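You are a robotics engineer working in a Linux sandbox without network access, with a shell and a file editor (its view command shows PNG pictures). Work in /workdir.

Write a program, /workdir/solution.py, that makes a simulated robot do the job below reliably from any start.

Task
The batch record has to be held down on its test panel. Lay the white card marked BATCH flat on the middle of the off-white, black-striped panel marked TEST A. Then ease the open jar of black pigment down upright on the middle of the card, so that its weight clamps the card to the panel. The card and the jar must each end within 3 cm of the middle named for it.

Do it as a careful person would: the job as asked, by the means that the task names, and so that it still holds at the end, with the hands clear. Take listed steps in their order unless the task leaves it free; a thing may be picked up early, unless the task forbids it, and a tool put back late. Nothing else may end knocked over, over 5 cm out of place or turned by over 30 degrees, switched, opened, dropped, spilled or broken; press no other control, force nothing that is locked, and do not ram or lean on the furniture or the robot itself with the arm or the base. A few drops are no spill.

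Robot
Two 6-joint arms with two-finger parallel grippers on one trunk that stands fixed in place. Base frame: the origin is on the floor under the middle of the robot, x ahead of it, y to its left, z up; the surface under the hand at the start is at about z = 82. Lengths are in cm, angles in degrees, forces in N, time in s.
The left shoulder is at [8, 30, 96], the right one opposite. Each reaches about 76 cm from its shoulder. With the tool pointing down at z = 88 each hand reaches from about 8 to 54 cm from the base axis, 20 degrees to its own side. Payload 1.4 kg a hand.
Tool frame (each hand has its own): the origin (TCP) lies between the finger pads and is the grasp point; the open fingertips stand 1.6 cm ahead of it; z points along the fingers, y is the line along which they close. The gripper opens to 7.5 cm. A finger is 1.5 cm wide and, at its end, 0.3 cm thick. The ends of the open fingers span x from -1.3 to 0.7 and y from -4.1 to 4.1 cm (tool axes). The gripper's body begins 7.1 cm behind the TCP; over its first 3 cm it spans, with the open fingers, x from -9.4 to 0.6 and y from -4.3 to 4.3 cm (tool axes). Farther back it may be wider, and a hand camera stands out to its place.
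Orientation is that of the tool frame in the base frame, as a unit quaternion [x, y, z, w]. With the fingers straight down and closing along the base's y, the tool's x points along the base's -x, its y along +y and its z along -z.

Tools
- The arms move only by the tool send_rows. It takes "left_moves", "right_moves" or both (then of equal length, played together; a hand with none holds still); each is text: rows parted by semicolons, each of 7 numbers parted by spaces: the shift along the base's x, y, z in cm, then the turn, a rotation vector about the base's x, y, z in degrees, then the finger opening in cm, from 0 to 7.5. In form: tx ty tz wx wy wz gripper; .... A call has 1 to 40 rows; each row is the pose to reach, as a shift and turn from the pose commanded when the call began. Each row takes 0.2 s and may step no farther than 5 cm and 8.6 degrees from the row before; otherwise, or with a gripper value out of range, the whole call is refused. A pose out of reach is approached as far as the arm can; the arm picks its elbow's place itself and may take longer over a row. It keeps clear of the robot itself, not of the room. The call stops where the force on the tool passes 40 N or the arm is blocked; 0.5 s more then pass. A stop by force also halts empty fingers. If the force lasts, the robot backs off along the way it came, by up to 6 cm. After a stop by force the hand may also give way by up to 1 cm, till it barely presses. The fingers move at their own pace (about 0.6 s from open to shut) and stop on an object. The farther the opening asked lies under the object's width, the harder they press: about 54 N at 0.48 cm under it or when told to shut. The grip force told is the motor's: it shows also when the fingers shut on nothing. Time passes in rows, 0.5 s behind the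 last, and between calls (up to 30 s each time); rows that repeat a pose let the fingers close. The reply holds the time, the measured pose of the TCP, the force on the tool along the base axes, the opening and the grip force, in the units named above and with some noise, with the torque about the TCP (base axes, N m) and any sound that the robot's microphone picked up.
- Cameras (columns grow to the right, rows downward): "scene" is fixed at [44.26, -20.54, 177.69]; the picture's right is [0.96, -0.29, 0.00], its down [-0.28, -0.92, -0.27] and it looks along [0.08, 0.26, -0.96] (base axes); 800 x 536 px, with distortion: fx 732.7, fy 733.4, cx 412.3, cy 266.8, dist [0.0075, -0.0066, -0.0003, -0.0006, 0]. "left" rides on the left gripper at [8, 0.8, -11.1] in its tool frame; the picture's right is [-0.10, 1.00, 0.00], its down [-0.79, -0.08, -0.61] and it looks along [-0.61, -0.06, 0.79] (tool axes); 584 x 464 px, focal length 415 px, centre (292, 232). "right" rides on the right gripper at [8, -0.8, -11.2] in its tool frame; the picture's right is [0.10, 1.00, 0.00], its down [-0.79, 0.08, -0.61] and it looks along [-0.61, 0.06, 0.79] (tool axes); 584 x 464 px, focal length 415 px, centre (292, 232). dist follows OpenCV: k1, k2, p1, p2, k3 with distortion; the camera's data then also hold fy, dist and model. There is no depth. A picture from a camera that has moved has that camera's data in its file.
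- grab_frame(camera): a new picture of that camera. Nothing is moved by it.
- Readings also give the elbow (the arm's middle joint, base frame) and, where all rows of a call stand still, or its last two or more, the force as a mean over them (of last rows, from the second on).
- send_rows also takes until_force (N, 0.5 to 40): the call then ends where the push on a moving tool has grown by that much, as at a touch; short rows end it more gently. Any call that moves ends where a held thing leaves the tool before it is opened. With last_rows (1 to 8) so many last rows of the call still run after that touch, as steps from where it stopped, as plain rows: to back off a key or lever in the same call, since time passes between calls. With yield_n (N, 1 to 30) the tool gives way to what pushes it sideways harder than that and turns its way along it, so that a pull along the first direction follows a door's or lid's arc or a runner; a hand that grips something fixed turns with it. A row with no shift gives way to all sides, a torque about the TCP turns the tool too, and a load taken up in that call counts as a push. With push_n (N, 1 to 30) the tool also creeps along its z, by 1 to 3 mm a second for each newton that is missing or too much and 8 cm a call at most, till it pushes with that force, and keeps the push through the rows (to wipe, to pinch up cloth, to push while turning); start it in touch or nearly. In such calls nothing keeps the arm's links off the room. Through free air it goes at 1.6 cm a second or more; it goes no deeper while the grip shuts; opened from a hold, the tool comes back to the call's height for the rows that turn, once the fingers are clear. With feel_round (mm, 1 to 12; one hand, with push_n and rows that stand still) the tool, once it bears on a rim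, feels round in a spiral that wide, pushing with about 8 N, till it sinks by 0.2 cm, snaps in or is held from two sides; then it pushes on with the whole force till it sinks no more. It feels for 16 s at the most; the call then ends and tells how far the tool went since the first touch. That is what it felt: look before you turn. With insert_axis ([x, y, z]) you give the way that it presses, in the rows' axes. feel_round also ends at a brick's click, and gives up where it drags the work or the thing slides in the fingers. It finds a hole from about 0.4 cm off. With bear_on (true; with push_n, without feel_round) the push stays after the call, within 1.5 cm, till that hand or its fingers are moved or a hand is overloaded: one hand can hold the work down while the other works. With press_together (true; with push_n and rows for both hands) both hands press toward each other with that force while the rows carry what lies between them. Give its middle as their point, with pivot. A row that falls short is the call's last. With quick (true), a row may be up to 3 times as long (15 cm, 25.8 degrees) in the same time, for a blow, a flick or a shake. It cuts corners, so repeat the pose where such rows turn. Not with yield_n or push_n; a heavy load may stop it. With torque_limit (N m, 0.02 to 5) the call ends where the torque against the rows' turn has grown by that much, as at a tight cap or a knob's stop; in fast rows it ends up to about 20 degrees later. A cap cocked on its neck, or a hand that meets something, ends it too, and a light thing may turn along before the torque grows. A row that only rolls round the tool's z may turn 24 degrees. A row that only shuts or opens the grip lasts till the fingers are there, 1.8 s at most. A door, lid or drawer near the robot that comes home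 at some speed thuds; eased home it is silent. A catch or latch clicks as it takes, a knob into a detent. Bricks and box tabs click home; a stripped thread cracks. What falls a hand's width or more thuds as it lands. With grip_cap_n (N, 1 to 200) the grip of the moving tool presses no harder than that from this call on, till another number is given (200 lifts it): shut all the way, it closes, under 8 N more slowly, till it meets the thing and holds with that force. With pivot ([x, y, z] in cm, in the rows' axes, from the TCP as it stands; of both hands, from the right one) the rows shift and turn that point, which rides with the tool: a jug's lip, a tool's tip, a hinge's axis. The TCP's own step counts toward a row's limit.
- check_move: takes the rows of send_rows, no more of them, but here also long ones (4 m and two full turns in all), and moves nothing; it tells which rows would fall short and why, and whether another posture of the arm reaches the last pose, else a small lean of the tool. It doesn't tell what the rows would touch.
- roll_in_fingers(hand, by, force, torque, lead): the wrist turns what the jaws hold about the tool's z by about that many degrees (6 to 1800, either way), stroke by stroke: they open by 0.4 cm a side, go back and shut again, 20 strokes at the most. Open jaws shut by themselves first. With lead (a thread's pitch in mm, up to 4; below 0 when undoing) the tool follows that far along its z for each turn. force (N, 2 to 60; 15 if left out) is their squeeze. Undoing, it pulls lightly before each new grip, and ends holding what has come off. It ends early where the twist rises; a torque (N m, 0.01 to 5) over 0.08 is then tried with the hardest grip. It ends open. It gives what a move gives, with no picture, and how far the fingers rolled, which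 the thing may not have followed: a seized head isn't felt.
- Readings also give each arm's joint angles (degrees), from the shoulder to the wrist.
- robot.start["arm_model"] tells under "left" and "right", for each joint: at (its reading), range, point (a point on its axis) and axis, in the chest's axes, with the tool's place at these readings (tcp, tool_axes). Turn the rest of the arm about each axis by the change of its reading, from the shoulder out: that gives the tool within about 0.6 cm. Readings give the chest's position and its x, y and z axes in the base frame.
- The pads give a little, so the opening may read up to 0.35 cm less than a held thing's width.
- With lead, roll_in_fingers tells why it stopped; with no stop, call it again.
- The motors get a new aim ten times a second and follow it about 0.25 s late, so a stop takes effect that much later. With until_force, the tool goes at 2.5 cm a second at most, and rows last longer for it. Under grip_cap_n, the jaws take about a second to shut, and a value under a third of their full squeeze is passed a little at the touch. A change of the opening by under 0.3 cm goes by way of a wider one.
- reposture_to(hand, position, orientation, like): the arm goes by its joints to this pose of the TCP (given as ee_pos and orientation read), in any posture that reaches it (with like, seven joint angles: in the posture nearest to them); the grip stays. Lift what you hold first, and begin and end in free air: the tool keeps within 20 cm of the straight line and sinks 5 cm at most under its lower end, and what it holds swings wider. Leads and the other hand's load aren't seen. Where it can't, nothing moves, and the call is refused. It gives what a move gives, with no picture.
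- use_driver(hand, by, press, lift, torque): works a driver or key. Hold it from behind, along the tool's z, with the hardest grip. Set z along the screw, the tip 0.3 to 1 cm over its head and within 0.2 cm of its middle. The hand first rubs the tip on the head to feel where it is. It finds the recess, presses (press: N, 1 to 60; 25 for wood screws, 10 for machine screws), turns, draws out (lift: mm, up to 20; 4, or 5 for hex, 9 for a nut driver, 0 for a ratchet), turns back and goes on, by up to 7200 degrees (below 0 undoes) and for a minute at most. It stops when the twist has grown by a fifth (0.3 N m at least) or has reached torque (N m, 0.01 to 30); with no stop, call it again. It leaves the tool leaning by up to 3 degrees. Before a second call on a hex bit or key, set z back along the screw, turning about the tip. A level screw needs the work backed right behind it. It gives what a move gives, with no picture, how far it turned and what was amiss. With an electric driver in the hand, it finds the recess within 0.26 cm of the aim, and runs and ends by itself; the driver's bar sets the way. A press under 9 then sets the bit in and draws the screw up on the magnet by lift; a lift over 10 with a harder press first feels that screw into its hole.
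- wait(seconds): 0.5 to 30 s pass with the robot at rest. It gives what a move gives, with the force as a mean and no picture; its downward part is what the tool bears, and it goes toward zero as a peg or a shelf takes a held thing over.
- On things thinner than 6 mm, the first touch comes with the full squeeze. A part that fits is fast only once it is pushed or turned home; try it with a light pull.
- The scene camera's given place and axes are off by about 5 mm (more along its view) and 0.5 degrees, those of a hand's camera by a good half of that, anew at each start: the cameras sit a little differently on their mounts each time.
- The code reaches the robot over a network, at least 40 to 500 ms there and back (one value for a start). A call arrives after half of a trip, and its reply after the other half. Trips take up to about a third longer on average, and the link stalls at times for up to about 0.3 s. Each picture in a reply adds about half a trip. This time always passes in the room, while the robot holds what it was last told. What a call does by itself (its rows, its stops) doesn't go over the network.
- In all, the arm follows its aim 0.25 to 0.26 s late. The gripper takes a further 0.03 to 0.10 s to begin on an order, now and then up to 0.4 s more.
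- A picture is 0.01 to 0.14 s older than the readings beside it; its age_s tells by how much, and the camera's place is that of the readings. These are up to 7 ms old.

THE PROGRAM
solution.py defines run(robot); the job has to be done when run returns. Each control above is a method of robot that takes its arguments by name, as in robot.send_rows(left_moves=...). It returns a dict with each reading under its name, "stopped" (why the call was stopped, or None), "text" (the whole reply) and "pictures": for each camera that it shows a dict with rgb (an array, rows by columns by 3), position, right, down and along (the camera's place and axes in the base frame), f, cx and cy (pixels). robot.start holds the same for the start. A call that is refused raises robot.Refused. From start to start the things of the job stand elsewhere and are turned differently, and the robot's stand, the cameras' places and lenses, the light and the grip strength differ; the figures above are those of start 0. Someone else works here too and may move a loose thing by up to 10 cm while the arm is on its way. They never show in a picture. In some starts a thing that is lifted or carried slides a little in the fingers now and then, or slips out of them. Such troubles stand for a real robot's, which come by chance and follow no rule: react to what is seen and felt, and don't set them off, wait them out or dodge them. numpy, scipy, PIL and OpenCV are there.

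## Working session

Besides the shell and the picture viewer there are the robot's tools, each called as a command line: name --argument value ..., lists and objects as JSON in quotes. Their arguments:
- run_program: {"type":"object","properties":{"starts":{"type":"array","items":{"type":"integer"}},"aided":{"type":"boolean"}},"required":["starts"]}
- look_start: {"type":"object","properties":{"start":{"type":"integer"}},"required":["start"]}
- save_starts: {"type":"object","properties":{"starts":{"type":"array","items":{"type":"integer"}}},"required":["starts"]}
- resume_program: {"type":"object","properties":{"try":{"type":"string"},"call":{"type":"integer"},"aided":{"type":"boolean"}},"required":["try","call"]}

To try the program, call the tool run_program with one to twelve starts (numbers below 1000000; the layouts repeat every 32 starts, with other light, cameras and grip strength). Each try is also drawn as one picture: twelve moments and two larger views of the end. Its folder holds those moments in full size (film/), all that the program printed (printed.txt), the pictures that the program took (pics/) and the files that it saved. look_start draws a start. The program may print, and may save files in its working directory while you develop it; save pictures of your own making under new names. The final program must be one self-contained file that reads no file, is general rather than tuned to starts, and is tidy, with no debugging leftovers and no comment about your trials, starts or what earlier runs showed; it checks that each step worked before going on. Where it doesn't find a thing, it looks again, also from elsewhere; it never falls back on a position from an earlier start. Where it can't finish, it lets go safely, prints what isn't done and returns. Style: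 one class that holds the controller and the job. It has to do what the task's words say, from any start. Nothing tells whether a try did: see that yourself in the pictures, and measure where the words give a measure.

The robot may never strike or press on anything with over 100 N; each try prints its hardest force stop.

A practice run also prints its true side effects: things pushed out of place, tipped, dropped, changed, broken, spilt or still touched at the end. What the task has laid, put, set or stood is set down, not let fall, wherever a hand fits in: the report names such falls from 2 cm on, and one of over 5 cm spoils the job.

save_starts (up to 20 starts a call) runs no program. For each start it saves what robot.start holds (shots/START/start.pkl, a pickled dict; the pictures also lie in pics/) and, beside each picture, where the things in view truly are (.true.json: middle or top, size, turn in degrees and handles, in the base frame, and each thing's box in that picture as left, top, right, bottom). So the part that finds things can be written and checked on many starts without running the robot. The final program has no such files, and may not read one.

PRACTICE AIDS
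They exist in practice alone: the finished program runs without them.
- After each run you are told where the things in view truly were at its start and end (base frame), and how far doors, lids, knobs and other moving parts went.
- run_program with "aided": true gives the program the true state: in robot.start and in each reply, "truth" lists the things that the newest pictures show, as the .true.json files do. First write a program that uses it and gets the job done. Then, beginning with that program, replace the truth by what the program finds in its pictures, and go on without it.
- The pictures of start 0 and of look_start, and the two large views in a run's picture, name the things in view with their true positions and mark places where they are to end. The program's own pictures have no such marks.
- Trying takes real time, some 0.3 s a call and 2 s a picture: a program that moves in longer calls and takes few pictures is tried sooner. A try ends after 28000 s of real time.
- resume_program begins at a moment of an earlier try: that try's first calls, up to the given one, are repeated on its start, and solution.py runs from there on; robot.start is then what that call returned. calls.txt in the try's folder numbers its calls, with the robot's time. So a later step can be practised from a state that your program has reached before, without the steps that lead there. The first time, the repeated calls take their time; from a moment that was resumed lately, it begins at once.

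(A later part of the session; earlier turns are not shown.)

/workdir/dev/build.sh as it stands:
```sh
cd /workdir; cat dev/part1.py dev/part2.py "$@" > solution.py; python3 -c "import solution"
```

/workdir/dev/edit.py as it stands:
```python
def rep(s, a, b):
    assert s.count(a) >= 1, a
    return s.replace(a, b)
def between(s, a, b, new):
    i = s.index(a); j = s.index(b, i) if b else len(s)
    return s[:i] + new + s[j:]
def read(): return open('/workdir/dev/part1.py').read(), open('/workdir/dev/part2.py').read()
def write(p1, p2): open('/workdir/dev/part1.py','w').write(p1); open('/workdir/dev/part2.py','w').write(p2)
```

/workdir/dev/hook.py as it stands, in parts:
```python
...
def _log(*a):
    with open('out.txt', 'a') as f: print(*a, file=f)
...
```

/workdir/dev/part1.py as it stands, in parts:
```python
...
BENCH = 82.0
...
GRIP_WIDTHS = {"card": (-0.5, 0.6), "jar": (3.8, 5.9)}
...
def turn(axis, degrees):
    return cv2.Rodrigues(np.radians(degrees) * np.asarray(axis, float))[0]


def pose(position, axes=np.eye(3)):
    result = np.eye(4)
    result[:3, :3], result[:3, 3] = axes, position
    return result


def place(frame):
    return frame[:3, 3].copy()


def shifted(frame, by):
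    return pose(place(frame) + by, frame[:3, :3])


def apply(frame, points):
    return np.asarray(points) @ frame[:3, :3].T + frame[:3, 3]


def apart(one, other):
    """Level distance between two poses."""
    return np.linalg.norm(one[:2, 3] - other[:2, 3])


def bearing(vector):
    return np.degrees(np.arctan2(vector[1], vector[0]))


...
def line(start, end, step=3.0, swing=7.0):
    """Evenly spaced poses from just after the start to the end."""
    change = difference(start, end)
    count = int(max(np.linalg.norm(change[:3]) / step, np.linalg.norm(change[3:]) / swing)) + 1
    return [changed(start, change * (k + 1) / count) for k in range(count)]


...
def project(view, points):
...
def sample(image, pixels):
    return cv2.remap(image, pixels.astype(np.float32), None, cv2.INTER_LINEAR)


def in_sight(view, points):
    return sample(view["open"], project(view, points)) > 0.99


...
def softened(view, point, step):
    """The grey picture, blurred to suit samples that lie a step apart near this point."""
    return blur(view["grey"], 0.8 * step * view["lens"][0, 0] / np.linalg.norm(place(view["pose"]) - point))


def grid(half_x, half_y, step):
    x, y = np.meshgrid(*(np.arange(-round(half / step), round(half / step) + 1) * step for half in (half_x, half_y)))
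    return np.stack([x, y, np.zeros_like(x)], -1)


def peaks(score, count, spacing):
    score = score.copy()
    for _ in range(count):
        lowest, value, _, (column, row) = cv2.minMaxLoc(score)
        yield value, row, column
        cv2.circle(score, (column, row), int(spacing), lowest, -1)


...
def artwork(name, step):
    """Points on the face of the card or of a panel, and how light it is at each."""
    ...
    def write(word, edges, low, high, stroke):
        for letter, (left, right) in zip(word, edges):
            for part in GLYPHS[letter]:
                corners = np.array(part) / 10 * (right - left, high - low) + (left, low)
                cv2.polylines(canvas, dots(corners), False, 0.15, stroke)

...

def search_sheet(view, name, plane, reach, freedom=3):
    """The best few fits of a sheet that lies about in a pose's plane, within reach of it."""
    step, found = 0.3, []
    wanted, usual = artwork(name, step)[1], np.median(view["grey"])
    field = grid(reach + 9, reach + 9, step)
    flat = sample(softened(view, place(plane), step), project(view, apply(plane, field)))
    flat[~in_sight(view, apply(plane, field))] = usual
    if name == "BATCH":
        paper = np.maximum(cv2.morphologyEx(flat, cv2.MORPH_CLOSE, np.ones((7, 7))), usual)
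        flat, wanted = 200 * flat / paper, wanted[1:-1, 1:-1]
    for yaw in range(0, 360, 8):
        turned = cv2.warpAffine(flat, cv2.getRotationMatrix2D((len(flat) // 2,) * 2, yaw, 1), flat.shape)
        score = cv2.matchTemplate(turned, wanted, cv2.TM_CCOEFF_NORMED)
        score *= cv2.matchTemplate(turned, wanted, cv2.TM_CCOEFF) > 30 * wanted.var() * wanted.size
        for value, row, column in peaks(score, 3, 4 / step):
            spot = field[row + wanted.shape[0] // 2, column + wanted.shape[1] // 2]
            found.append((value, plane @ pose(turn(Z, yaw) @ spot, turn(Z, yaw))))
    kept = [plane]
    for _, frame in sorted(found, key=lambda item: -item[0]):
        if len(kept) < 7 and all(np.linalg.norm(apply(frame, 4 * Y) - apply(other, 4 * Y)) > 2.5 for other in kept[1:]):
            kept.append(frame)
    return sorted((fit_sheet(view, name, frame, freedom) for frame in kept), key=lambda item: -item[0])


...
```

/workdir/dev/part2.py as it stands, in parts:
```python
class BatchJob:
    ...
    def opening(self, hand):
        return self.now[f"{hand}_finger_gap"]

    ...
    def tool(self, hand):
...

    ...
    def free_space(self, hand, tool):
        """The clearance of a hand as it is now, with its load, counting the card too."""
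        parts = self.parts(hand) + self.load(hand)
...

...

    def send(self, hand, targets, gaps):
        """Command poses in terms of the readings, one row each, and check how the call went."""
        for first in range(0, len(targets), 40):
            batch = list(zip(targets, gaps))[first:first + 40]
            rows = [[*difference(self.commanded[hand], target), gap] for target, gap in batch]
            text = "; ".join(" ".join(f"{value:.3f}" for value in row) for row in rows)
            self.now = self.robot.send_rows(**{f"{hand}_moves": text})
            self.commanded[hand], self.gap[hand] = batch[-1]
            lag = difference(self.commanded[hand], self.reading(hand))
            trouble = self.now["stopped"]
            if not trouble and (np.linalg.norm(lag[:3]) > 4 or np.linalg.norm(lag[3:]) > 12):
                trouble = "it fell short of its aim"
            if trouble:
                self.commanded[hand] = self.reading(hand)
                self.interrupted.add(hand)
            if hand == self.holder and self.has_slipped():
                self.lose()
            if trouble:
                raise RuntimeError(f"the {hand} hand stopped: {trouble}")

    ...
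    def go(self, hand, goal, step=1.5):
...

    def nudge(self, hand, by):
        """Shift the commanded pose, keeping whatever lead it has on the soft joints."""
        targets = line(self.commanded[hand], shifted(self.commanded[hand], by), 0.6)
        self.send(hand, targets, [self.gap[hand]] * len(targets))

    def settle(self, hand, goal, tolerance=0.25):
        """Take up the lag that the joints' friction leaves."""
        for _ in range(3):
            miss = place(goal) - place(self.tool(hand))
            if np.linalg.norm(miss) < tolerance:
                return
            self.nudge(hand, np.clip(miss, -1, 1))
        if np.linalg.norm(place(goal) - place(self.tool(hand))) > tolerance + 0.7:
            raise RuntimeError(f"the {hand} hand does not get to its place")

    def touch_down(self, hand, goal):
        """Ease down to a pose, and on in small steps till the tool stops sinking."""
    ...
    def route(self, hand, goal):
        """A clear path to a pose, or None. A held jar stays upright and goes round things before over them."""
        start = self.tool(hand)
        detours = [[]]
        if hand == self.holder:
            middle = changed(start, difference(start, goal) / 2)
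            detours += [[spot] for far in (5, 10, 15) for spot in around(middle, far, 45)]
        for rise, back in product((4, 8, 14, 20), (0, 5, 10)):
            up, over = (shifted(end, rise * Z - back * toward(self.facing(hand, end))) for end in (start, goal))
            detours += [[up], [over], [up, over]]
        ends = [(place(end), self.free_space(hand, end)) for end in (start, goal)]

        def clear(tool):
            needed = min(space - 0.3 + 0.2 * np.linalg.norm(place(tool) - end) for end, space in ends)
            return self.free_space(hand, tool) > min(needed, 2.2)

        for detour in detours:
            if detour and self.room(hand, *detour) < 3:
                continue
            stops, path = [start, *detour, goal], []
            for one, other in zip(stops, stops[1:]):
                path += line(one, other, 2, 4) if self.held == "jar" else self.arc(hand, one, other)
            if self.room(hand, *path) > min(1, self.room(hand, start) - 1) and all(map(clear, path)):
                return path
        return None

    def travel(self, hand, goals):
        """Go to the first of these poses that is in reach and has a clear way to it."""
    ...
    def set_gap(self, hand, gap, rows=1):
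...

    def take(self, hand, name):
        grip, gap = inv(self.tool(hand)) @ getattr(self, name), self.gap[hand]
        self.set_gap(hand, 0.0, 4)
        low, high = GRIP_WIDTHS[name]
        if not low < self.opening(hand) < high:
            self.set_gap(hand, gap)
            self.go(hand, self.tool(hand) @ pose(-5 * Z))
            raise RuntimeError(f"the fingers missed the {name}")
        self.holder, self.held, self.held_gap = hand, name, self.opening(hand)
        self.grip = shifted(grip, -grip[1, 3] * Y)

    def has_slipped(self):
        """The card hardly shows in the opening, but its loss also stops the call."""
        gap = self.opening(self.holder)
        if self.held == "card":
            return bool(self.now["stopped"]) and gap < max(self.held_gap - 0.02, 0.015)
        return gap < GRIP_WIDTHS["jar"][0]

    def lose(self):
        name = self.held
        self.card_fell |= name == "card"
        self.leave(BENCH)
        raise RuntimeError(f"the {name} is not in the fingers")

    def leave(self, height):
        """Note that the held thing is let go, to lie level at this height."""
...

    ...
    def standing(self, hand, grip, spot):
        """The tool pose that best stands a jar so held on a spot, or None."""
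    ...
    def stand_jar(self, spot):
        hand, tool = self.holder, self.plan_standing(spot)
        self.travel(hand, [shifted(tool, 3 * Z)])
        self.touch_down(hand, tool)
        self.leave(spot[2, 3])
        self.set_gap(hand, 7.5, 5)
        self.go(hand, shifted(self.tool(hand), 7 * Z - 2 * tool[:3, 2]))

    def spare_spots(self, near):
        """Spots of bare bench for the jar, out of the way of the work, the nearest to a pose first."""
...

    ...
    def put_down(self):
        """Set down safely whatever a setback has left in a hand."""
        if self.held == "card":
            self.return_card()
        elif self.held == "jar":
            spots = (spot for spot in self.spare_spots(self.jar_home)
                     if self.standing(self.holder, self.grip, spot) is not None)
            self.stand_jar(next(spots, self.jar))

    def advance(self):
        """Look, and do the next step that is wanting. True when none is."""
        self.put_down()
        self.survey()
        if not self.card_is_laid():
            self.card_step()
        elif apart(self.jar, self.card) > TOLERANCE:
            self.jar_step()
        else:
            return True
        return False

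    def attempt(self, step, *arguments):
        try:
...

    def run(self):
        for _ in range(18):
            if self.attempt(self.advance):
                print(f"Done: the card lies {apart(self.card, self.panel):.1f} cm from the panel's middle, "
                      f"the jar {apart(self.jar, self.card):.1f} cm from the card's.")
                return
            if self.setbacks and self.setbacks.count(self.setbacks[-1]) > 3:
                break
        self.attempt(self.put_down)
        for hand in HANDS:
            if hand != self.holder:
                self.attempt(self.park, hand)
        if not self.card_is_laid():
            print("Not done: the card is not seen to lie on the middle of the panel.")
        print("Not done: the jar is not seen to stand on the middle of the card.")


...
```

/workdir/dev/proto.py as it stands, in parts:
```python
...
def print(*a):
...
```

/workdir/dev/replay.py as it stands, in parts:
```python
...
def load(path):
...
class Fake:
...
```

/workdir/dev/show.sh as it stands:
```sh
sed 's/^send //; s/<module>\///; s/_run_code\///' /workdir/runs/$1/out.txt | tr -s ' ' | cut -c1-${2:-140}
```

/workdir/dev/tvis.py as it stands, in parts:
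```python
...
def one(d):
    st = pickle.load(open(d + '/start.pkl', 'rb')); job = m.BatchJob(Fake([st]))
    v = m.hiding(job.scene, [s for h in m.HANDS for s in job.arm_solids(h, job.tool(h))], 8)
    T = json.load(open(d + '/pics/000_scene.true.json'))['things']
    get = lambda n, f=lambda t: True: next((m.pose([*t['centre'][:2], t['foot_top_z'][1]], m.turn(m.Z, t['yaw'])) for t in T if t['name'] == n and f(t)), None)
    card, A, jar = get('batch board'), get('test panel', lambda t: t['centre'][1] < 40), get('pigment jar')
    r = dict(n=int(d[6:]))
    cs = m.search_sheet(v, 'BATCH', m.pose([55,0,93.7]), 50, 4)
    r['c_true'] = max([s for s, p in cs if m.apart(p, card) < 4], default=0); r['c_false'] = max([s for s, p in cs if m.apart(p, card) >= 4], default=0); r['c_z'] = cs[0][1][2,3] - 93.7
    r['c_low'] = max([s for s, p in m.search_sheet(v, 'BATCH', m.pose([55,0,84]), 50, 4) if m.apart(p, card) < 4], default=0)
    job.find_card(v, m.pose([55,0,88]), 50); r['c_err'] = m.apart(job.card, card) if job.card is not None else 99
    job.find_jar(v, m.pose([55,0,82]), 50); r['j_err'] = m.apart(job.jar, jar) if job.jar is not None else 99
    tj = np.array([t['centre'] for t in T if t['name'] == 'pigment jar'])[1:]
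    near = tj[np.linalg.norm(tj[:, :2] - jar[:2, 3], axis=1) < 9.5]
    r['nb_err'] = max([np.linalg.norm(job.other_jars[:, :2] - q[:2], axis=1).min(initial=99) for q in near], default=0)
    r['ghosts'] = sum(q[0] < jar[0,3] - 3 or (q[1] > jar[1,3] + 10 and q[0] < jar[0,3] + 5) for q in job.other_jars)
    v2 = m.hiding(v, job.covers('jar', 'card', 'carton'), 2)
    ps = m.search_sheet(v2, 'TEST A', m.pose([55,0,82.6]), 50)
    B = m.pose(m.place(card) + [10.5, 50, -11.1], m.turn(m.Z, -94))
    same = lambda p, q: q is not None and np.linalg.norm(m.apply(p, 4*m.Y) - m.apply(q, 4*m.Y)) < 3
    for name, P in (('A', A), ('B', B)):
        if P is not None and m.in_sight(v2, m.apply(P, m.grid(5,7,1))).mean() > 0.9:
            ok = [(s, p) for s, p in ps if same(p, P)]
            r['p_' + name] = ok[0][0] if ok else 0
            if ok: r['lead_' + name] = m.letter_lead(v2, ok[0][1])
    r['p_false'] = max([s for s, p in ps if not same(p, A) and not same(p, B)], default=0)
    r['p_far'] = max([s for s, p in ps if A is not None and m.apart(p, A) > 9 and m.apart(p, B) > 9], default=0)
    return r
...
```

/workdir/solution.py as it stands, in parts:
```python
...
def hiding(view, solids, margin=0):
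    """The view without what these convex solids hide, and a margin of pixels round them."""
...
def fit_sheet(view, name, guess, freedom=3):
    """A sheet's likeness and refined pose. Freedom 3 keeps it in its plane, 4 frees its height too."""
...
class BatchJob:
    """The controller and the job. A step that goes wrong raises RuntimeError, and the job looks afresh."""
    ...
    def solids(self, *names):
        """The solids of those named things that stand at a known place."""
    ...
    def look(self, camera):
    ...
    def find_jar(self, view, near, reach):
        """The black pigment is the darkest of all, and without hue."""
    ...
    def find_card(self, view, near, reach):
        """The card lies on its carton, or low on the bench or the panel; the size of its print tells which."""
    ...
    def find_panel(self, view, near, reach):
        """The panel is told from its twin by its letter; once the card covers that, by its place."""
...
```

```bash
cd /workdir/dev && cp part1.py part1_v3.py && cp part2.py part2_v3.py && python3 - <<'E'
from edit import *
p1,p2=read()
p1=between(p1,"def search_sheet(","    kept = [plane]",'''def correlate(image, weight, wanted):
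    """How well a pattern fits at each place of a partly hidden image; a faint or mostly hidden fit counts less."""
    def total(values, pattern=np.ones_like(wanted)):
        return cv2.matchTemplate(values * weight, pattern, cv2.TM_CCORR)

    wanted = wanted - wanted.mean()
    count, shades, marks = total(1) + 1, total(image), total(1, wanted)
    shade_spread = np.maximum(total(image ** 2) - shades ** 2 / count, 0.08 * (wanted ** 2).sum())
    mark_spread = (total(1, wanted ** 2) - marks ** 2 / count + (wanted ** 2).sum()) / 2
    return (total(image, wanted) - shades * marks / count) / np.sqrt(shade_spread * mark_spread)


def search_sheet(view, name, plane, reach, freedom=3):
    """The best few fits of a sheet that lies about in a pose's plane, within reach of it."""
    step, found = 0.3, []
    wanted, field = artwork(name, step)[1], grid(reach + 9, reach + 9, step)
    flat = sample(softened(view, place(plane), step), project(view, apply(plane, field))) / 200
    seen = in_sight(view, apply(plane, field)).astype(np.float32)
    if name == "BATCH":
        paper = np.maximum(cv2.morphologyEx(flat, cv2.MORPH_CLOSE, np.ones((7, 7))), np.median(view["grey"]) / 200)
        flat, wanted = flat / paper, wanted[1:-1, 1:-1]
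    for yaw in range(0, 360, 8):
        spin = cv2.getRotationMatrix2D((len(flat) // 2,) * 2, yaw, 1)
        score = correlate(cv2.warpAffine(flat, spin, flat.shape), cv2.warpAffine(seen, spin, flat.shape), wanted)
        for value, row, column in peaks(score, 3, 4 / step):
            spot = field[row + wanted.shape[0] // 2, column + wanted.shape[1] // 2]
            found.append((value, plane @ pose(turn(Z, yaw) @ spot, turn(Z, yaw))))
''')

p2=between(p2,"    def send(","            rows = [[","""    def send(self, hand, targets, gaps):
        \"\"\"Command poses in terms of the readings, one row each. The jar goes in short calls, to feel it slide.\"\"\"
        length = 3 if self.held == "jar" else 40
        for first in range(0, len(targets), length):
            batch = list(zip(targets, gaps))[first:first + length]
""")
p2=rep(p2,"""            if hand == self.holder and self.has_slipped():
                self.lose()
""","""            if hand == self.holder:
                self.check_hold()
""")
p2=between(p2,"    def nudge(","    def settle(",'''    def nudge(self, hand, by, pause=0):
        """Shift the commanded pose, keeping whatever lead it has on the soft joints, and rest for some rows."""
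        targets = line(self.commanded[hand], shifted(self.commanded[hand], by), 0.6)
        targets += targets[-1:] * pause
        self.send(hand, targets, [self.gap[hand]] * len(targets))

''')
p2=rep(p2,"self.nudge(hand, np.clip(miss, -1, 1))","self.nudge(hand, np.clip(miss, -1, 1), 3)")
p2=rep(p2,"line(one, other, 2, 4) if","line(one, other, 1.5, 4) if")
p2=between(p2,"    def take(","    def lose(",'''    def take(self, hand, name):
        gap, (low, high) = self.gap[hand], GRIP_WIDTHS[name]
        self.set_gap(hand, 0.0, 4)
        if not low < self.opening(hand) < high:
            self.set_gap(hand, gap)
            self.go(hand, self.tool(hand) @ pose(-5 * Z))
            raise RuntimeError(f"the fingers missed the {name}")
        self.holder, self.held, self.held_gap = hand, name, self.opening(hand)
        grip = inv(self.tool(hand)) @ getattr(self, name)
        self.grip = shifted(grip, -grip[1, 3] * Y)

    def check_hold(self):
        """The card hardly shows in the opening, but its loss stops the call. The jar narrows toward its neck."""
        gap = self.opening(self.holder)
        if self.held == "card":
            if self.now["stopped"] and gap < max(self.held_gap - 0.02, 0.015):
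                self.lose()
        elif gap < GRIP_WIDTHS["jar"][0]:
            self.lose()
        elif gap < self.held_gap - 0.17:
            self.grip = self.grip @ pose(-min(7.5 * (self.held_gap - gap), 3) * Z)
            self.held_gap = gap
            raise RuntimeError("the jar has slid down in the fingers")

''')
p2=rep(p2,"""        name = self.held
        self.card_fell |= name == "card"
        self.leave(BENCH)
""","""        hand, name = self.holder, self.held
        self.card_fell |= name == "card"
        self.leave(BENCH)
        if name == "jar":
            self.set_gap(hand, 7.5)
""")
p2=rep(p2,"""        self.travel(hand, [shifted(tool, 3 * Z)])
        self.touch_down(hand, tool)
""","""        if apart(self.tool(hand), tool) > 1:
            self.travel(hand, [shifted(tool, 3 * Z)])
        self.touch_down(hand, tool)
""")
p2=between(p2,"""            spots = (spot for spot in self.spare_spots(self.jar_home)""","    def advance(",'''            spots = (spot for spot in self.spare_spots(self.tool(self.holder))
                     if self.standing(self.holder, self.grip, spot) is not None)
            self.stand_jar(next(spots, self.jar))

    def let_go(self):
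        """Lower the held thing where it is, till it or the hand touches, and open the fingers."""
        hand, low = self.holder, self.tool(self.holder)
        while self.free_space(hand, low) > 0.2 and low[2, 3] > BENCH:
            low = shifted(low, -0.4 * Z)
        self.touch_down(hand, low)
        self.leave(BENCH)
        self.set_gap(hand, 7.5, 5)

''')
p2=rep(p2,"""        self.attempt(self.put_down)
        for hand""","""        for release in (self.put_down, self.let_go):
            if self.holder:
                self.attempt(release)
        for hand""")
write(p1,p2)
E
cd /workdir && sh dev/build.sh dev/hook.py && sed -i 's/job.covers/job.solids/g' dev/tvis.py dev/tstack.py && time python3 dev/tvis.py solution.py; python3 dev/tstack.py 009 010 014
```

```text
c_true   82 0.93(660) 0.95(654) 0.95(15) 0.95(649) .. 0.97 .. 0.98(648) 0.98(995) 0.98(3) 0.98(5)
c_low    82 0.91(334) 0.93(337) 0.93(660) 0.94(329) .. 0.97 .. 0.98(1) 0.98(995) 0.98(5) 0.98(3)
c_false  82 0.36(971) 0.40(20) 0.41(9) 0.41(15) .. 0.51 .. 0.63(324) 0.63(643) 0.65(5) 0.65(326)
c_z      82 -2.32(332) -2.17(339) -1.99(323) -1.85(13) .. -0.76 .. 0.37(653) 0.47(5) 0.70(660) 0.72(657)
c_err    82 0.09(332) 0.09(995) 0.13(640) 0.20(17) .. 0.72 .. 1.53(325) 1.69(321) 1.71(334) 1.73(329)
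j_err    82 0.06(2) 0.20(640) 0.20(660) 0.25(659) .. 0.90 .. 1.96(329) 2.00(1) 2.03(10) 2.17(321)
p_A      51 0.92(971) 0.92(330) 0.94(327) 0.95(13) .. 0.97 .. 0.98(643) 0.98(329) 0.98(15) 0.98(338)
p_false  82 0.38(322) 0.42(654) 0.42(1) 0.43(2) .. 0.70 .. 0.82(981) 0.82(661) 0.83(1013) 0.84(21)
p_far    82 -0.11(325) -0.07(337) -0.06(1009) -0.05(21) .. 0.42 .. 0.56(338) 0.60(14) 0.60(1003) 0.60(658)
lead_A   51 0.16(975) 0.18(655) 0.18(7) 0.18(328) .. 0.27 .. 0.34(963) 0.36(335) 0.36(644) 0.37(324)
lead_B   16 -0.10(645) -0.09(325) -0.08(651) -0.06(1009) .. -0.03 .. 0.02(996) 0.04(337) 0.05(5) 0.07(2)
009_start10    card 0.97 panel 0.98/0.68 | card 0.96 panel 0.94/0.29 | same 0.99 cardfit 0.38 panel 0.94/0.25 |
009_start12    card 0.96 panel 0.95/0.67 | card 0.96 panel 0.87/0.54 | same 0.99 cardfit 0.36 panel 0.87/0.24 |
009_start13    card 0.94 panel 0.95/0.69 | card 0.95 panel 0.90/0.52 | same 0.99 cardfit 0.37 panel 0.89/0.53 |
009_start14    card 0.95 panel 0.96/0.59 | card 0.96 panel 0.94/0.51 | same 1.00 cardfit 0.34 panel 0.93/0.51 |
009_start15    card 0.95 panel 0.98/0.67 | card 0.97 panel 0.95/0.44 | same 0.99 cardfit 0.37 panel 0.95/0.65 |
009_start16    card 0.96 panel 0.96/0.72 | card 0.97 panel 0.93/0.60 | same 0.99 cardfit 0.34 panel 0.93/0.59 |
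009_start7     card 0.96 panel 0.97/0.66 | card 0.95 panel 0.88/0.54 | same 0.99 cardfit 0.47 panel 0.87/0.54 |
009_start8     card 0.95 panel 0.96/0.71 | card 0.95 panel 0.95/0.30 | same 0.99 cardfit 0.35 panel 0.94/0.30 |
009_start9     card 0.97 panel 0.97/0.71 | card 0.96 panel 0.93/0.29 | same 0.99 cardfit 0.39 panel 0.92/0.29 |
010_start17    card 0.97 panel 0.97/0.68 | card 0.97 panel 0.95/0.26 | same 0.99 cardfit 0.35 panel 0.94/0.27 |
010_start18    card 0.93 panel 0.94/0.61 | card 0.95 panel 0.88/0.29 | same 0.99 cardfit 0.37 panel 0.87/0.29 |
010_start19    card 0.97 panel 0.97/0.69 | card 0.96 panel 0.94/0.40 | same 1.00 cardfit 0.39 panel 0.94/0.40 |
010_start20    card 0.96 panel 0.96/0.68 | card 0.97 panel 0.90/0.55 | same 0.99 cardfit 0.41 panel 0.90/0.55 |
010_start3204  card 0.96 panel 0.96/0.73 | card 0.96 panel 0.90/0.34 | same 0.99 cardfit 0.48 panel 0.90/0.34 |
010_start3206  card 0.96 panel 0.95/0.67 | card 0.96 panel 0.88/0.46 | same 0.99 cardfit 0.42 panel 0.88/0.32 |
014_start32    card 0.97 panel 0.98/0.73 | card 0.96 panel 0.95/0.38 | same 0.95 cardfit 0.39 panel 0.95/0.42 |
014_start47    card 0.95 panel 0.96/0.66 | card 0.97 panel 0.93/0.53 | same 0.99 cardfit 0.35 panel 0.93/0.54 |
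014_start53    card 0.95 panel 0.97/0.70 | card 0.95 panel 0.95/0.31 | same 0.99 cardfit 0.31 panel 0.94/0.32 |
real	2m31.245s
user	4m33.086s
sys	0m4.586s
```

```bash
cd /workdir && cat > dev/t971.py <<'E'
from replay import *
m = load('solution.py'); m._log = print
log = pickle.load(open('runs/014_start971/log.pkl', 'rb')); now = log[0]; S = []
for r in log[1:]:
    if 'left_ee_pos' in r: now = r
    elif 'scene' in r['pictures'] and abs(now['left_ee_pos'][1]) > 53 and abs(now['right_ee_pos'][1]) > 53: S.append((now, r))
job = m.BatchJob(Fake(log))
for now, r in S[:3]:
    job.now = now; job.robot = Fake([None, r]); v = job.look('scene')
    job.find_jar(v, m.WORK, 50); job.find_card(v, m.WORK, 50)
    job.find_panel(v, m.WORK if job.panel is None else job.panel, 50 if job.panel is None else 12)
v2=m.hiding(v, job.solids('jar','card','carton'), 2)
g=m.pose([46.5,13.3,82.6],m.turn(m.Z,177))
pts,face=m.artwork('TEST A',0.3); w=m.in_sight(v2,m.apply(g,pts)); print(w[face<0.8].mean())
print(m.fit_sheet(v2,'TEST A',g))
E
python3 dev/t971.py | tail -12
```

```text
find_panel True [46.66 10.27 82.6 ]@179
find_jar True [46.86 11.42 82.8 ]@0 27
   search BATCH from [55.   0.  93.7]@0 -> [33.25 25.95 97.7 ]@136 [0.44 0.35 0.34]
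   search BATCH from [55.   0.  82.2]@0 -> [45.97 20.35 81.04]@-88 [0.93 0.36 0.28]
find_card True [45.94 20.49 82.2 ]@-89
   search TEST A from [46.66 10.27 82.6 ]@179 -> [46.56 13.51 82.6 ]@177 [0.91 0.75 0.46]
find_panel True [46.56 13.51 82.6 ]@177
0.6775456919060052
(np.float32(0.9139428), array([[-1.  , -0.05,  0.  , 46.56],
       [ 0.05, -1.  ,  0.  , 13.51],
       [ 0.  ,  0.  ,  1.  , 82.6 ],
       [ 0.  ,  0.  ,  0.  ,  1.  ]]))
```

run_program --starts '[971,47,327,3211]'

```text
start 971: the program ran to its end; ended at 129 s after 64 calls; force stops 0; side effects: none; picture: runs/015_start971/film.png
truly, at the start (base frame, cm): batch board middle [58.0, 7.0, 93.6], turned -90.0 degrees; test panel middle [48.2, 10.5, 82.3], turned 180.0 degrees; pigment jar middle [65.1, -15.2, 84.3], turned -35.0 degrees; pigment jar middle [66.0, -23.7, 84.3], turned 85.0 degrees; stock carton middle [58.0, 7.0, 87.7], turned -90.0 degrees; pigment jar middle [69.8, -27.9, 84.3], turned 170.0 degrees; pigment jar middle [69.4, -19.0, 84.3], turned -70.0 degrees; pigment jar middle [73.0, -23.3, 84.3], turned -110.0 degrees; grinding plate middle [73.0, 24.0, 82.5], turned -88.0 degrees; pigment jar middle [73.8, -31.8, 84.3], turned -50.0 degrees; pigment jar middle [70.2, -12.9, 84.3], turned -170.0 degrees; pigment jar middle [74.7, -17.2, 84.3], turned -80.0 degrees; pigment jar middle [77.1, -27.2, 84.3], turned -70.0 degrees; pigment jar middle [78.5, -21.7, 84.3], turned -150.0 degrees; test panel middle [68.5, 57.0, 82.3], turned -94.0 degrees; pigment jar middle [80.2, -31.8, 84.3], turned 10.0 degrees
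truly, at the end (base frame, cm): batch board middle [47.7, 10.6, 82.7], turned -94.0 degrees; test panel middle [48.2, 10.5, 82.3], turned 179.0 degrees; pigment jar middle [48.1, 10.7, 85.2], turned -25.0 degrees; paper drawer middle [56.0, -70.0, 70.3], slid to 0.0 (shut 0.0, open 36.0)
truly, parts that move: paper drawer slides from 0 (shut) to 360 (open) mm: 0 at the start, 0 to 0 on the way, 0 at the end
Done: the card lies 0.5 cm from the panel's middle, the jar 0.6 cm from the card's.

start 47: the program ran to its end; ended at 125 s after 60 calls; force stops 0; side effects: none; picture: runs/015_start47/film.png
truly, at the start (base frame, cm): batch board middle [63.0, 22.0, 93.6], turned -90.0 degrees; test panel middle [44.2, -14.6, 82.3], turned 149.0 degrees; pigment jar middle [70.1, -0.2, 84.3], turned -35.0 degrees; stock carton middle [63.0, 22.0, 87.7], turned -90.0 degrees; lid drawer middle [61.0, 45.0, 70.3], slid to 0.0 (shut 0.0, open 36.0); kitchen scale tare button middle [67.6, -52.0, 83.9], slid to -0.0 (shut 0.0, open 0.2); paper drawer middle [61.0, -55.0, 70.3], slid to 0.0 (shut 0.0, open 36.0); pigment jar middle [71.0, -8.7, 84.3], turned 85.0 degrees; pigment jar middle [74.8, -12.9, 84.3], turned 170.0 degrees; grinding plate middle [78.0, 39.0, 82.5], turned -88.0 degrees; kitchen scale middle [76.5, -47.0, 82.9], turned -93.0 degrees; pigment jar middle [78.8, -16.8, 84.3], turned -50.0 degrees; pigment jar middle [74.4, -4.0, 84.3], turned -70.0 degrees; pigment jar middle [78.0, -8.3, 84.3], turned -110.0 degrees
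truly, at the end (base frame, cm): batch board middle [43.7, -14.7, 82.7], turned -116.0 degrees; test panel middle [44.2, -14.5, 82.3], turned 149.0 degrees; pigment jar middle [44.0, -14.5, 85.2], turned -35.0 degrees; kitchen scale tare button middle [67.6, -52.0, 83.9], slid to -0.0 (shut 0.0, open 0.2)
truly, parts that move: lid drawer slides from 0 (shut) to 360 (open) mm: 0 at the start, 0 to 0 on the way, 0 at the end; kitchen scale tare button slides from 0 (shut) to 2 (open) mm: -0 at the start, -0 to -0 on the way, -0 at the end; paper drawer slides from 0 (shut) to 360 (open) mm: 0 at the start, 0 to 0 on the way, 0 at the end
Done: the card lies 0.6 cm from the panel's middle, the jar 0.4 cm from the card's.

start 327: the program ran to its end; ended at 121 s after 60 calls; force stops 0; side effects: none; picture: runs/015_start327/film.png
truly, at the start (base frame, cm): batch board middle [58.0, 12.0, 93.6], turned -90.0 degrees; test panel middle [40.2, -12.4, 82.3], turned 29.0 degrees; pigment jar middle [65.1, -10.2, 84.3], turned -35.0 degrees; lid drawer middle [56.0, 35.0, 70.3], slid to 0.0 (shut 0.0, open 36.0); stock carton middle [58.0, 12.0, 87.7], turned -90.0 degrees; pigment jar middle [66.0, -18.7, 84.3], turned 85.0 degrees; pigment jar middle [69.8, -22.9, 84.3], turned 170.0 degrees; grinding plate middle [73.0, 29.0, 82.5], turned -88.0 degrees; pigment jar middle [69.4, -14.0, 84.3], turned -70.0 degrees; pigment jar middle [73.8, -26.8, 84.3], turned -50.0 degrees; pigment jar middle [73.0, -18.3, 84.3], turned -110.0 degrees; pigment jar middle [70.2, -7.9, 84.3], turned -170.0 degrees; pigment jar middle [77.1, -22.2, 84.3], turned -70.0 degrees; kitchen scale tare button middle [62.6, -62.0, 83.9], slid to -0.0 (shut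 0.0, open 0.2); pigment jar middle [74.7, -12.2, 84.3], turned -80.0 degrees; pigment jar middle [80.2, -26.8, 84.3], turned 10.0 degrees
truly, at the end (base frame, cm): batch board middle [39.8, -12.2, 82.7], turned -65.0 degrees; test panel middle [40.2, -12.4, 82.3], turned 29.0 degrees; pigment jar middle [40.3, -12.0, 85.2], turned -35.0 degrees; kitchen scale tare button middle [62.6, -62.0, 83.9], slid to -0.0 (shut 0.0, open 0.2); paper drawer middle [56.0, -65.0, 70.3], slid to 0.0 (shut 0.0, open 36.0)
truly, parts that move: lid drawer slides from 0 (shut) to 360 (open) mm: 0 at the start, 0 to 0 on the way, 0 at the end; kitchen scale tare button slides from 0 (shut) to 2 (open) mm: -0 at the start, -0 to -0 on the way, -0 at the end; paper drawer slides from 0 (shut) to 360 (open) mm: 0 at the start, 0 to 0 on the way, 0 at the end
Done: the card lies 0.4 cm from the panel's middle, the jar 0.6 cm from the card's.

start 3211: the program ran to its end; ended at 141 s after 66 calls; force stops 0; side effects: none; picture: runs/015_start3211/film.png
truly, at the start (base frame, cm): batch board middle [58.0, 7.0, 93.6], turned -90.0 degrees; test panel middle [48.2, 10.5, 82.3], turned 180.0 degrees; pigment jar middle [65.1, -15.2, 84.3], turned -35.0 degrees; pigment jar middle [66.0, -23.7, 84.3], turned 85.0 degrees; stock carton middle [58.0, 7.0, 87.7], turned -90.0 degrees; pigment jar middle [69.8, -27.9, 84.3], turned 170.0 degrees; pigment jar middle [69.4, -19.0, 84.3], turned -70.0 degrees; pigment jar middle [73.0, -23.3, 84.3], turned -110.0 degrees; grinding plate middle [73.0, 24.0, 82.5], turned -88.0 degrees; pigment jar middle [73.8, -31.8, 84.3], turned -50.0 degrees; pigment jar middle [70.2, -12.9, 84.3], turned -170.0 degrees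; pigment jar middle [74.7, -17.2, 84.3], turned -80.0 degrees; pigment jar middle [77.1, -27.2, 84.3], turned -70.0 degrees; pigment jar middle [78.5, -21.7, 84.3], turned -150.0 degrees; pigment jar middle [80.2, -31.8, 84.3], turned 10.0 degrees; pigment jar middle [75.8, -11.4, 84.3], turned 170.0 degrees
truly, at the end (base frame, cm): batch board middle [47.7, 10.7, 82.7], turned -92.0 degrees; test panel middle [48.2, 10.4, 82.3], turned 179.0 degrees; pigment jar middle [47.4, 11.1, 85.2], turned -25.0 degrees
Done: the card lies 0.6 cm from the panel's middle, the jar 0.5 cm from the card's.
```

```bash
cd /workdir && python3 dev/t2.py 015 | cut -c1-150; sh dev/show.sh 015_start47 150 | grep -A8 'pick_jar/travel' | grep pick_jar;  sh dev/show.sh 015_start971 150 | sed -n '/pick_jar.take/,$p' | grep -v search | head -16
```

```text
015_start3211  Y-Y    grip [-0.3 -0.3]   0 0.95  take z 84.2 touch  0.28 n5 open [-0.  -0.1 -0.4] gap 5.2 5.2 
015_start327   YYY    grip [-0.1 -0.5]   0 0.96  take z 84.5 touch -0.11 n5 open [ 0.1 -0.   0.1] gap 5.27 5.27 
015_start47    YYY    grip [-0.3  0.2]   1 0.96  take z 85.6 touch  0.18 n5 open [ 0.1  0.1 -0.5] gap 5.02 5.02 
015_start971   -YY-Y  grip [-0.2 -0.3]   0 0.95  take z 84.6 touch  0.35 n4 open [-0.1 -0.1 -0.5] gap 5.24 5.24 
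jar_step/pick_jar/travel 82.0 l [64.41 0.89 88.3 ] h-12 d30 r-0 lag[-0.07 -0.06 0.68] gap 7.49 Fz 0.2 
pick_jar/settle/nudge 83.7 l [64.49 0.84 87.97] h-12 d30 r-0 lag[-0.02 -0.19 0.95] gap 7.49 Fz 1.5 
jar_step/pick_jar/go 86.0 l [69.32 -0.23 86.06] h-12 d30 r-0 lag[-0.05 -0.13 0.43] gap 7.49 Fz 0.1 
pick_jar/settle/nudge 87.4 l [69.4 -0.18 85.87] h-12 d30 r-0 lag[ 0.02 -0.25 0.6 ] gap 7.49 Fz 0.2 
pick_jar/take/set_gap 89.7 l [69.32 -0.07 85.61] h-12 d31 r-0 lag[-0.05 -0.14 0.33] gap 5.02 Fz 1.3 
jar_step/pick_jar/go 93.2 l [67.7 0.43 88.2 ] h-12 d32 r0 lag[-0.17 0.2 -1.45] gap 5.02 Fz -0.7 
pick_jar/take/set_gap 95.2 r [ 63.55 -15.53 84.56] h-6 d46 r1 lag[0.34 0.26 0.94] gap 5.24 Fz 2.7 
jar_step/pick_jar/go 98.5 r [ 61.6 -15.67 87.26] h-7 d48 r-1 lag[-0.24 -0.25 -1.18] gap 5.24 Fz -1.6 
find_again/look_past/travel 105.8 r [46.14 1.4 87.52] h4 d47 r-0 lag[ 0.01 -0.11 -0.76] gap 5.24 Fz -0.6 
find_card True [46.22 10.51 82.8 ]@-94
find_panel True [46.75 10.37 82.6 ]@179
jar_step/stand_jar/travel 110.6 r [46.15 10.25 88.47] h5 d46 r1 lag[ 0.02 -0.26 0.21] gap 5.24 Fz -1.0 
stand_jar/touch_down/go 113.9 r [46.15 10.44 86.41] h5 d46 r1 lag[ 0.02 -0.07 0.56] gap 5.24 Fz 0.5 
stand_jar/touch_down/nudge 114.7 r [46.2 10.47 86. ] h5 d46 r1 lag[ 0.07 -0.04 0.5 ] gap 5.24 Fz 1.5 
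stand_jar/touch_down/nudge 115.6 r [46.22 10.56 85.82] h5 d46 r1 lag[0.09 0.05 0.67] gap 5.24 Fz 1.8 
stand_jar/touch_down/nudge 116.4 r [46.23 10.6 85.71] h5 d46 r1 lag[0.1 0.09 0.91] gap 5.24 Fz 1.5 
jar_step/stand_jar/set_gap 118.8 r [46.15 10.51 85.25] h4 d46 r1 lag[0.02 0. 0.44] gap 7.44 Fz 0.8 
jar_step/stand_jar/go 120.9 r [44.71 10.26 92.44] h4 d47 r-0 lag[-0.03 -0.16 -1.16] gap 7.44 Fz -1.6 
survey/park/travel 128.4 r [ 28.1 -55.27 103.74] h-49 d70 r-2 lag[ 0.08 -0.26 -0.18] gap 7.44 Fz 3.7 
find_jar True [46.81 10.46 82.8 ]@0 27
find_card False [46.22 10.51 82.8 ]@-94
find_panel True [46.75 10.44 82.6 ]@179
```

```bash
cd /workdir && cat > dev/fault.py <<'E'


# ---- development fault injection
_LAY = {0:(51.8,-11.4),1:(40.7,-33.2),2:(41.7,-30.4),3:(46.5,-6.9),4:(42.3,4.3),5:(46.4,-22.4),6:(43.8,-22.6),7:(40.2,-12.4),8:(50.6,-7),9:(44.5,-17.3),10:(49.9,-26.6),11:(48.2,10.5),12:(48.6,-31.6),13:(40.7,-8.1),14:(47,-30.1),15:(44.2,-14.6),16:(40.4,-20),17:(57,-27),18:(47.7,-20.6),19:(50.7,-26.8),20:(40.2,-29.1),21:(48.9,-22.7)}
_YAW = [-17,149,-70,-108,-3,79,-81,29,-44,-15,164,180,83,23,-130,149,-26,84,125,56,25,138]
def _fault(s, kind):
    if not hasattr(s, '_f'):
        n = min(_LAY, key=lambda k: np.linalg.norm(place(s.panel)[:2] - _LAY[k]) + 0.3 * abs((bearing(s.panel[:3, 0]) - _YAW[k] + 180) % 360 - 180))
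        s._f = FAULTS.get(n, (None,))
    if s._f[0] == kind:
        f, s._f = s._f, (None,); print('FAULT', f); _log('FAULT', f); return f
def _patch(name):
    def deco(g):
        f = getattr(BatchJob, name); setattr(BatchJob, name, lambda s, *a, **k: g(f, s, *a, **k))
    return deco
def _raw(s, hand, rows, **k): s.now = s.robot.send_rows(**{f'{hand}_moves': rows}, **k); _log('RAW', s.now['stopped'], s.opening(hand), [l for l in s.now['text'].split('\n') if not l.startswith(('left', 'right', 'chest'))])
@_patch('lay_card')
def _(f, s):
    if x := _fault(s, 'off'):
        laying = s.laying
        s.laying = lambda *a: tuple(shifted(t, np.array([*x[1], 0])) for t in laying(*a))
        try: return f(s)
        finally: del s.laying
    if x := _fault(s, 'dropcard'):
        hand = s.holder
        s.go(hand, shifted(s.tool(hand), np.array(x[1], float)))
        _raw(s, hand, '0 0 0 0 0 0 5;' * 6 + '0 0 0 0 0 0 0;' * 4 + '0 0 0 0 0 0 0')
    return f(s)
@_patch('check_pinch')
def _(f, s, *a):
    f(s, *a)
    if _fault(s, 'return'): raise RuntimeError('injected')
    if _fault(s, 'letgo'): s.let_go(); raise RuntimeError('injected')
@_patch('stand_jar')
def _(f, s, spot):
    hand = s.holder
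    if x := _fault(s, 'jaroff'): spot = shifted(spot, np.array([*x[1], 0]))
    if x := _fault(s, 'dropjar'):
        s.go(hand, shifted(s.tool(hand), x[1] * (place(spot) - place(s.tool(hand))) * (1, 1, 0)))
        _raw(s, hand, '0 0 0 0 0 0 6.5;' * 4 + '0 0 0 0 0 0 0;' * 4 + '0 0 0 0 0 0 0')
    if x := _fault(s, 'weak'):
        _raw(s, hand, '0 0 1 0 0 0 0;0 0 2 0 0 0 0;' * 5 + '0 0 0 0 0 0 0', grip_cap_n=1)
        _raw(s, hand, '0 0 0 0 0 0 0', grip_cap_n=200)
    return f(s, spot)
E
cat > dev/f.sh <<'E'
echo "FAULTS = $1" > /tmp/faults.py; sh /workdir/dev/build.sh dev/hook.py dev/fault.py /tmp/faults.py
E
sh dev/f.sh "{0:('off',(3,3)), 9:('dropcard',(-12,-4,0)), 3:('dropjar',0), 8:('return',)}"
```

```text
(no output)
```

run_program --starts '[64,137,35,40]'

```text
start 64: the program ran to its end; ended at 165 s after 76 calls; force stops 0; side effects: none; picture: runs/016_start64/film.png
truly, at the start (base frame, cm): batch board middle [58.0, 7.0, 93.6], turned -90.0 degrees; test panel middle [51.8, -11.4, 82.3], turned -17.0 degrees; pigment jar middle [65.1, -15.2, 84.3], turned -35.0 degrees; lid drawer middle [56.0, 30.0, 70.3], slid to 0.0 (shut 0.0, open 36.0); pigment jar middle [66.0, -23.7, 84.3], turned 85.0 degrees; stock carton middle [58.0, 7.0, 87.7], turned -90.0 degrees; pigment jar middle [69.8, -27.9, 84.3], turned 170.0 degrees; pigment jar middle [69.4, -19.0, 84.3], turned -70.0 degrees; grinding plate middle [73.0, 24.0, 82.5], turned -88.0 degrees; pigment jar middle [73.0, -23.3, 84.3], turned -110.0 degrees; pigment jar middle [73.8, -31.8, 84.3], turned -50.0 degrees; pigment jar middle [70.2, -12.9, 84.3], turned -170.0 degrees; pigment jar middle [74.7, -17.2, 84.3], turned -80.0 degrees; pigment jar middle [77.1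, -27.2, 84.3], turned -70.0 degrees; test panel middle [68.5, 57.0, 82.3], turned -94.0 degrees; pigment jar middle [78.5, -21.7, 84.3], turned -150.0 degrees
truly, at the end (base frame, cm): batch board middle [52.9, -10.3, 82.7], turned -108.0 degrees; test panel middle [51.8, -11.4, 82.3], turned -17.0 degrees; pigment jar middle [52.9, -10.1, 85.2], turned -35.0 degrees
truly, parts that move: lid drawer slides from 0 (shut) to 360 (open) mm: 0 at the start, 0 to 0 on the way, 0 at the end
FAULT ('off', (3, 3))
Done: the card lies 1.6 cm from the panel's middle, the jar 0.5 cm from the card's.

start 137: the program ran to its end; ended at 549 s after 249 calls; force stops 0; side effects: batch card was dropped, not set down; picture: runs/016_start137/film.png
truly, at the start (base frame, cm): batch board middle [58.0, 7.0, 93.6], turned -90.0 degrees; test panel middle [44.5, -17.3, 82.3], turned -15.0 degrees; pigment jar middle [65.1, -15.2, 84.3], turned -35.0 degrees; pigment jar middle [66.0, -23.7, 84.3], turned 85.0 degrees; stock carton middle [58.0, 7.0, 87.7], turned -90.0 degrees; pigment jar middle [69.8, -27.9, 84.3], turned 170.0 degrees; pigment jar middle [69.4, -19.0, 84.3], turned -70.0 degrees; pigment jar middle [73.0, -23.3, 84.3], turned -110.0 degrees; grinding plate middle [73.0, 24.0, 82.5], turned -88.0 degrees; pigment jar middle [70.2, -12.9, 84.3], turned -170.0 degrees; pigment jar middle [74.7, -17.2, 84.3], turned -80.0 degrees; test panel middle [68.5, 57.0, 82.3], turned -94.0 degrees; pigment jar middle [78.5, -21.7, 84.3], turned -150.0 degrees; pigment jar middle [75.8, -11.4, 84.3], turned 170.0 degrees; pigment jar middle [80.3, -16.3, 84.3], turned -50.0 degrees
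truly, at the end (base frame, cm): batch board middle [35.6, 5.8, 82.1], turned -99.0 degrees; test panel middle [44.5, -17.3, 82.3], turned -15.0 degrees; pigment jar middle [65.1, -15.2, 84.3], turned -35.0 degrees; kitchen scale tare button middle [62.6, -67.0, 83.9], slid to -0.0 (shut 0.0, open 0.2)
truly, parts that move: kitchen scale tare button slides from 0 (shut) to 2 (open) mm: -0 at the start, -0 to -0 on the way, -0 at the end; lid drawer slides from 0 (shut) to 360 (open) mm: 0 at the start, 0 to 0 on the way, 0 at the end
FAULT ('dropcard', (-12, -4, 0))
Setback: the card is not in the fingers.
Not done: the card is not seen to lie on the middle of the panel.
Not done: the jar is not seen to stand on the middle of the card.

start 35: the program ran to its end; ended at 176 s after 90 calls; force stops 0; side effects: none; picture: runs/016_start35/film.png
truly, at the start (base frame, cm): batch board middle [53.0, 7.0, 93.6], turned -90.0 degrees; test panel middle [46.5, -6.9, 82.3], turned -108.0 degrees; pigment jar middle [60.1, -15.2, 84.3], turned -35.0 degrees; pigment jar middle [61.0, -23.7, 84.3], turned 85.0 degrees; pigment jar middle [64.8, -27.9, 84.3], turned 170.0 degrees; stock carton middle [53.0, 7.0, 87.7], turned -90.0 degrees; pigment jar middle [64.4, -19.0, 84.3], turned -70.0 degrees; grinding plate middle [68.0, 24.0, 82.5], turned -88.0 degrees; pigment jar middle [68.0, -23.3, 84.3], turned -110.0 degrees; pigment jar middle [68.8, -31.8, 84.3], turned -50.0 degrees; pigment jar middle [65.2, -12.9, 84.3], turned -170.0 degrees; pigment jar middle [72.1, -27.2, 84.3], turned -70.0 degrees; pigment jar middle [69.7, -17.2, 84.3], turned -80.0 degrees; pigment jar middle [73.5, -21.7, 84.3], turned -150.0 degrees; pigment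 jar middle [75.2, -31.8, 84.3], turned 10.0 degrees; pigment jar middle [70.8, -11.4, 84.3], turned 170.0 degrees
truly, at the end (base frame, cm): batch board middle [46.6, -4.4, 82.7], turned 165.0 degrees; test panel middle [46.8, -4.5, 82.3], turned -106.0 degrees; pigment jar middle [46.6, -4.8, 85.2], turned -5.0 degrees; kitchen scale tare button middle [57.6, -67.0, 83.9], slid to -0.0 (shut 0.0, open 0.2); paper drawer middle [51.0, -70.0, 70.3], slid to 0.0 (shut 0.0, open 36.0); kitchen scale middle [66.5, -62.0, 82.9], turned -93.0 degrees
truly, parts that move: kitchen scale tare button slides from 0 (shut) to 2 (open) mm: -0 at the start, -0 to -0 on the way, -0 at the end; paper drawer slides from 0 (shut) to 360 (open) mm: 0 at the start, 0 to 0 on the way, 0 at the end
FAULT ('dropjar', 0)
Setback: the jar has slid down in the fingers.
Done: the card lies 0.3 cm from the panel's middle, the jar 0.6 cm from the card's.

start 40: the program ran to its end; ended at 176 s after 78 calls; force stops 0; side effects: none; picture: runs/016_start40/film.png
truly, at the start (base frame, cm): batch board middle [58.0, 12.0, 93.6], turned -90.0 degrees; test panel middle [50.6, -7.0, 82.3], turned -44.0 degrees; pigment jar middle [65.1, -10.2, 84.3], turned -35.0 degrees; stock carton middle [58.0, 12.0, 87.7], turned -90.0 degrees; pigment jar middle [66.0, -18.7, 84.3], turned 85.0 degrees; pigment jar middle [69.8, -22.9, 84.3], turned 170.0 degrees; pigment jar middle [69.4, -14.0, 84.3], turned -70.0 degrees; grinding plate middle [73.0, 29.0, 82.5], turned -88.0 degrees; pigment jar middle [73.0, -18.3, 84.3], turned -110.0 degrees; pigment jar middle [70.2, -7.9, 84.3], turned -170.0 degrees; pigment jar middle [74.7, -12.2, 84.3], turned -80.0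 degrees; pigment jar middle [78.5, -16.7, 84.3], turned -150.0 degrees; pigment jar middle [75.8, -6.4, 84.3], turned 170.0 degrees; test panel middle [68.5, 62.0, 82.3], turned -94.0 degrees; pigment jar middle [80.3, -11.3, 84.3], turned -50.0 degrees
truly, at the end (base frame, cm): batch board middle [50.5, -6.9, 82.7], turned -136.0 degrees; test panel middle [50.6, -7.0, 82.3], turned -45.0 degrees; pigment jar middle [50.8, -6.6, 85.2], turned -35.0 degrees; kitchen scale tare button middle [62.6, -62.0, 83.9], slid to -0.0 (shut 0.0, open 0.2); paper drawer middle [56.0, -65.0, 70.3], slid to 0.0 (shut 0.0, open 36.0)
truly, parts that move: kitchen scale tare button slides from 0 (shut) to 2 (open) mm: -0 at the start, -0 to -0 on the way, -0 at the end; paper drawer slides from 0 (shut) to 360 (open) mm: 0 at the start, 0 to 0 on the way, 0 at the end
FAULT ('return',)
Setback: injected.
Done: the card lies 0.2 cm from the panel's middle, the jar 0.4 cm from the card's.
```

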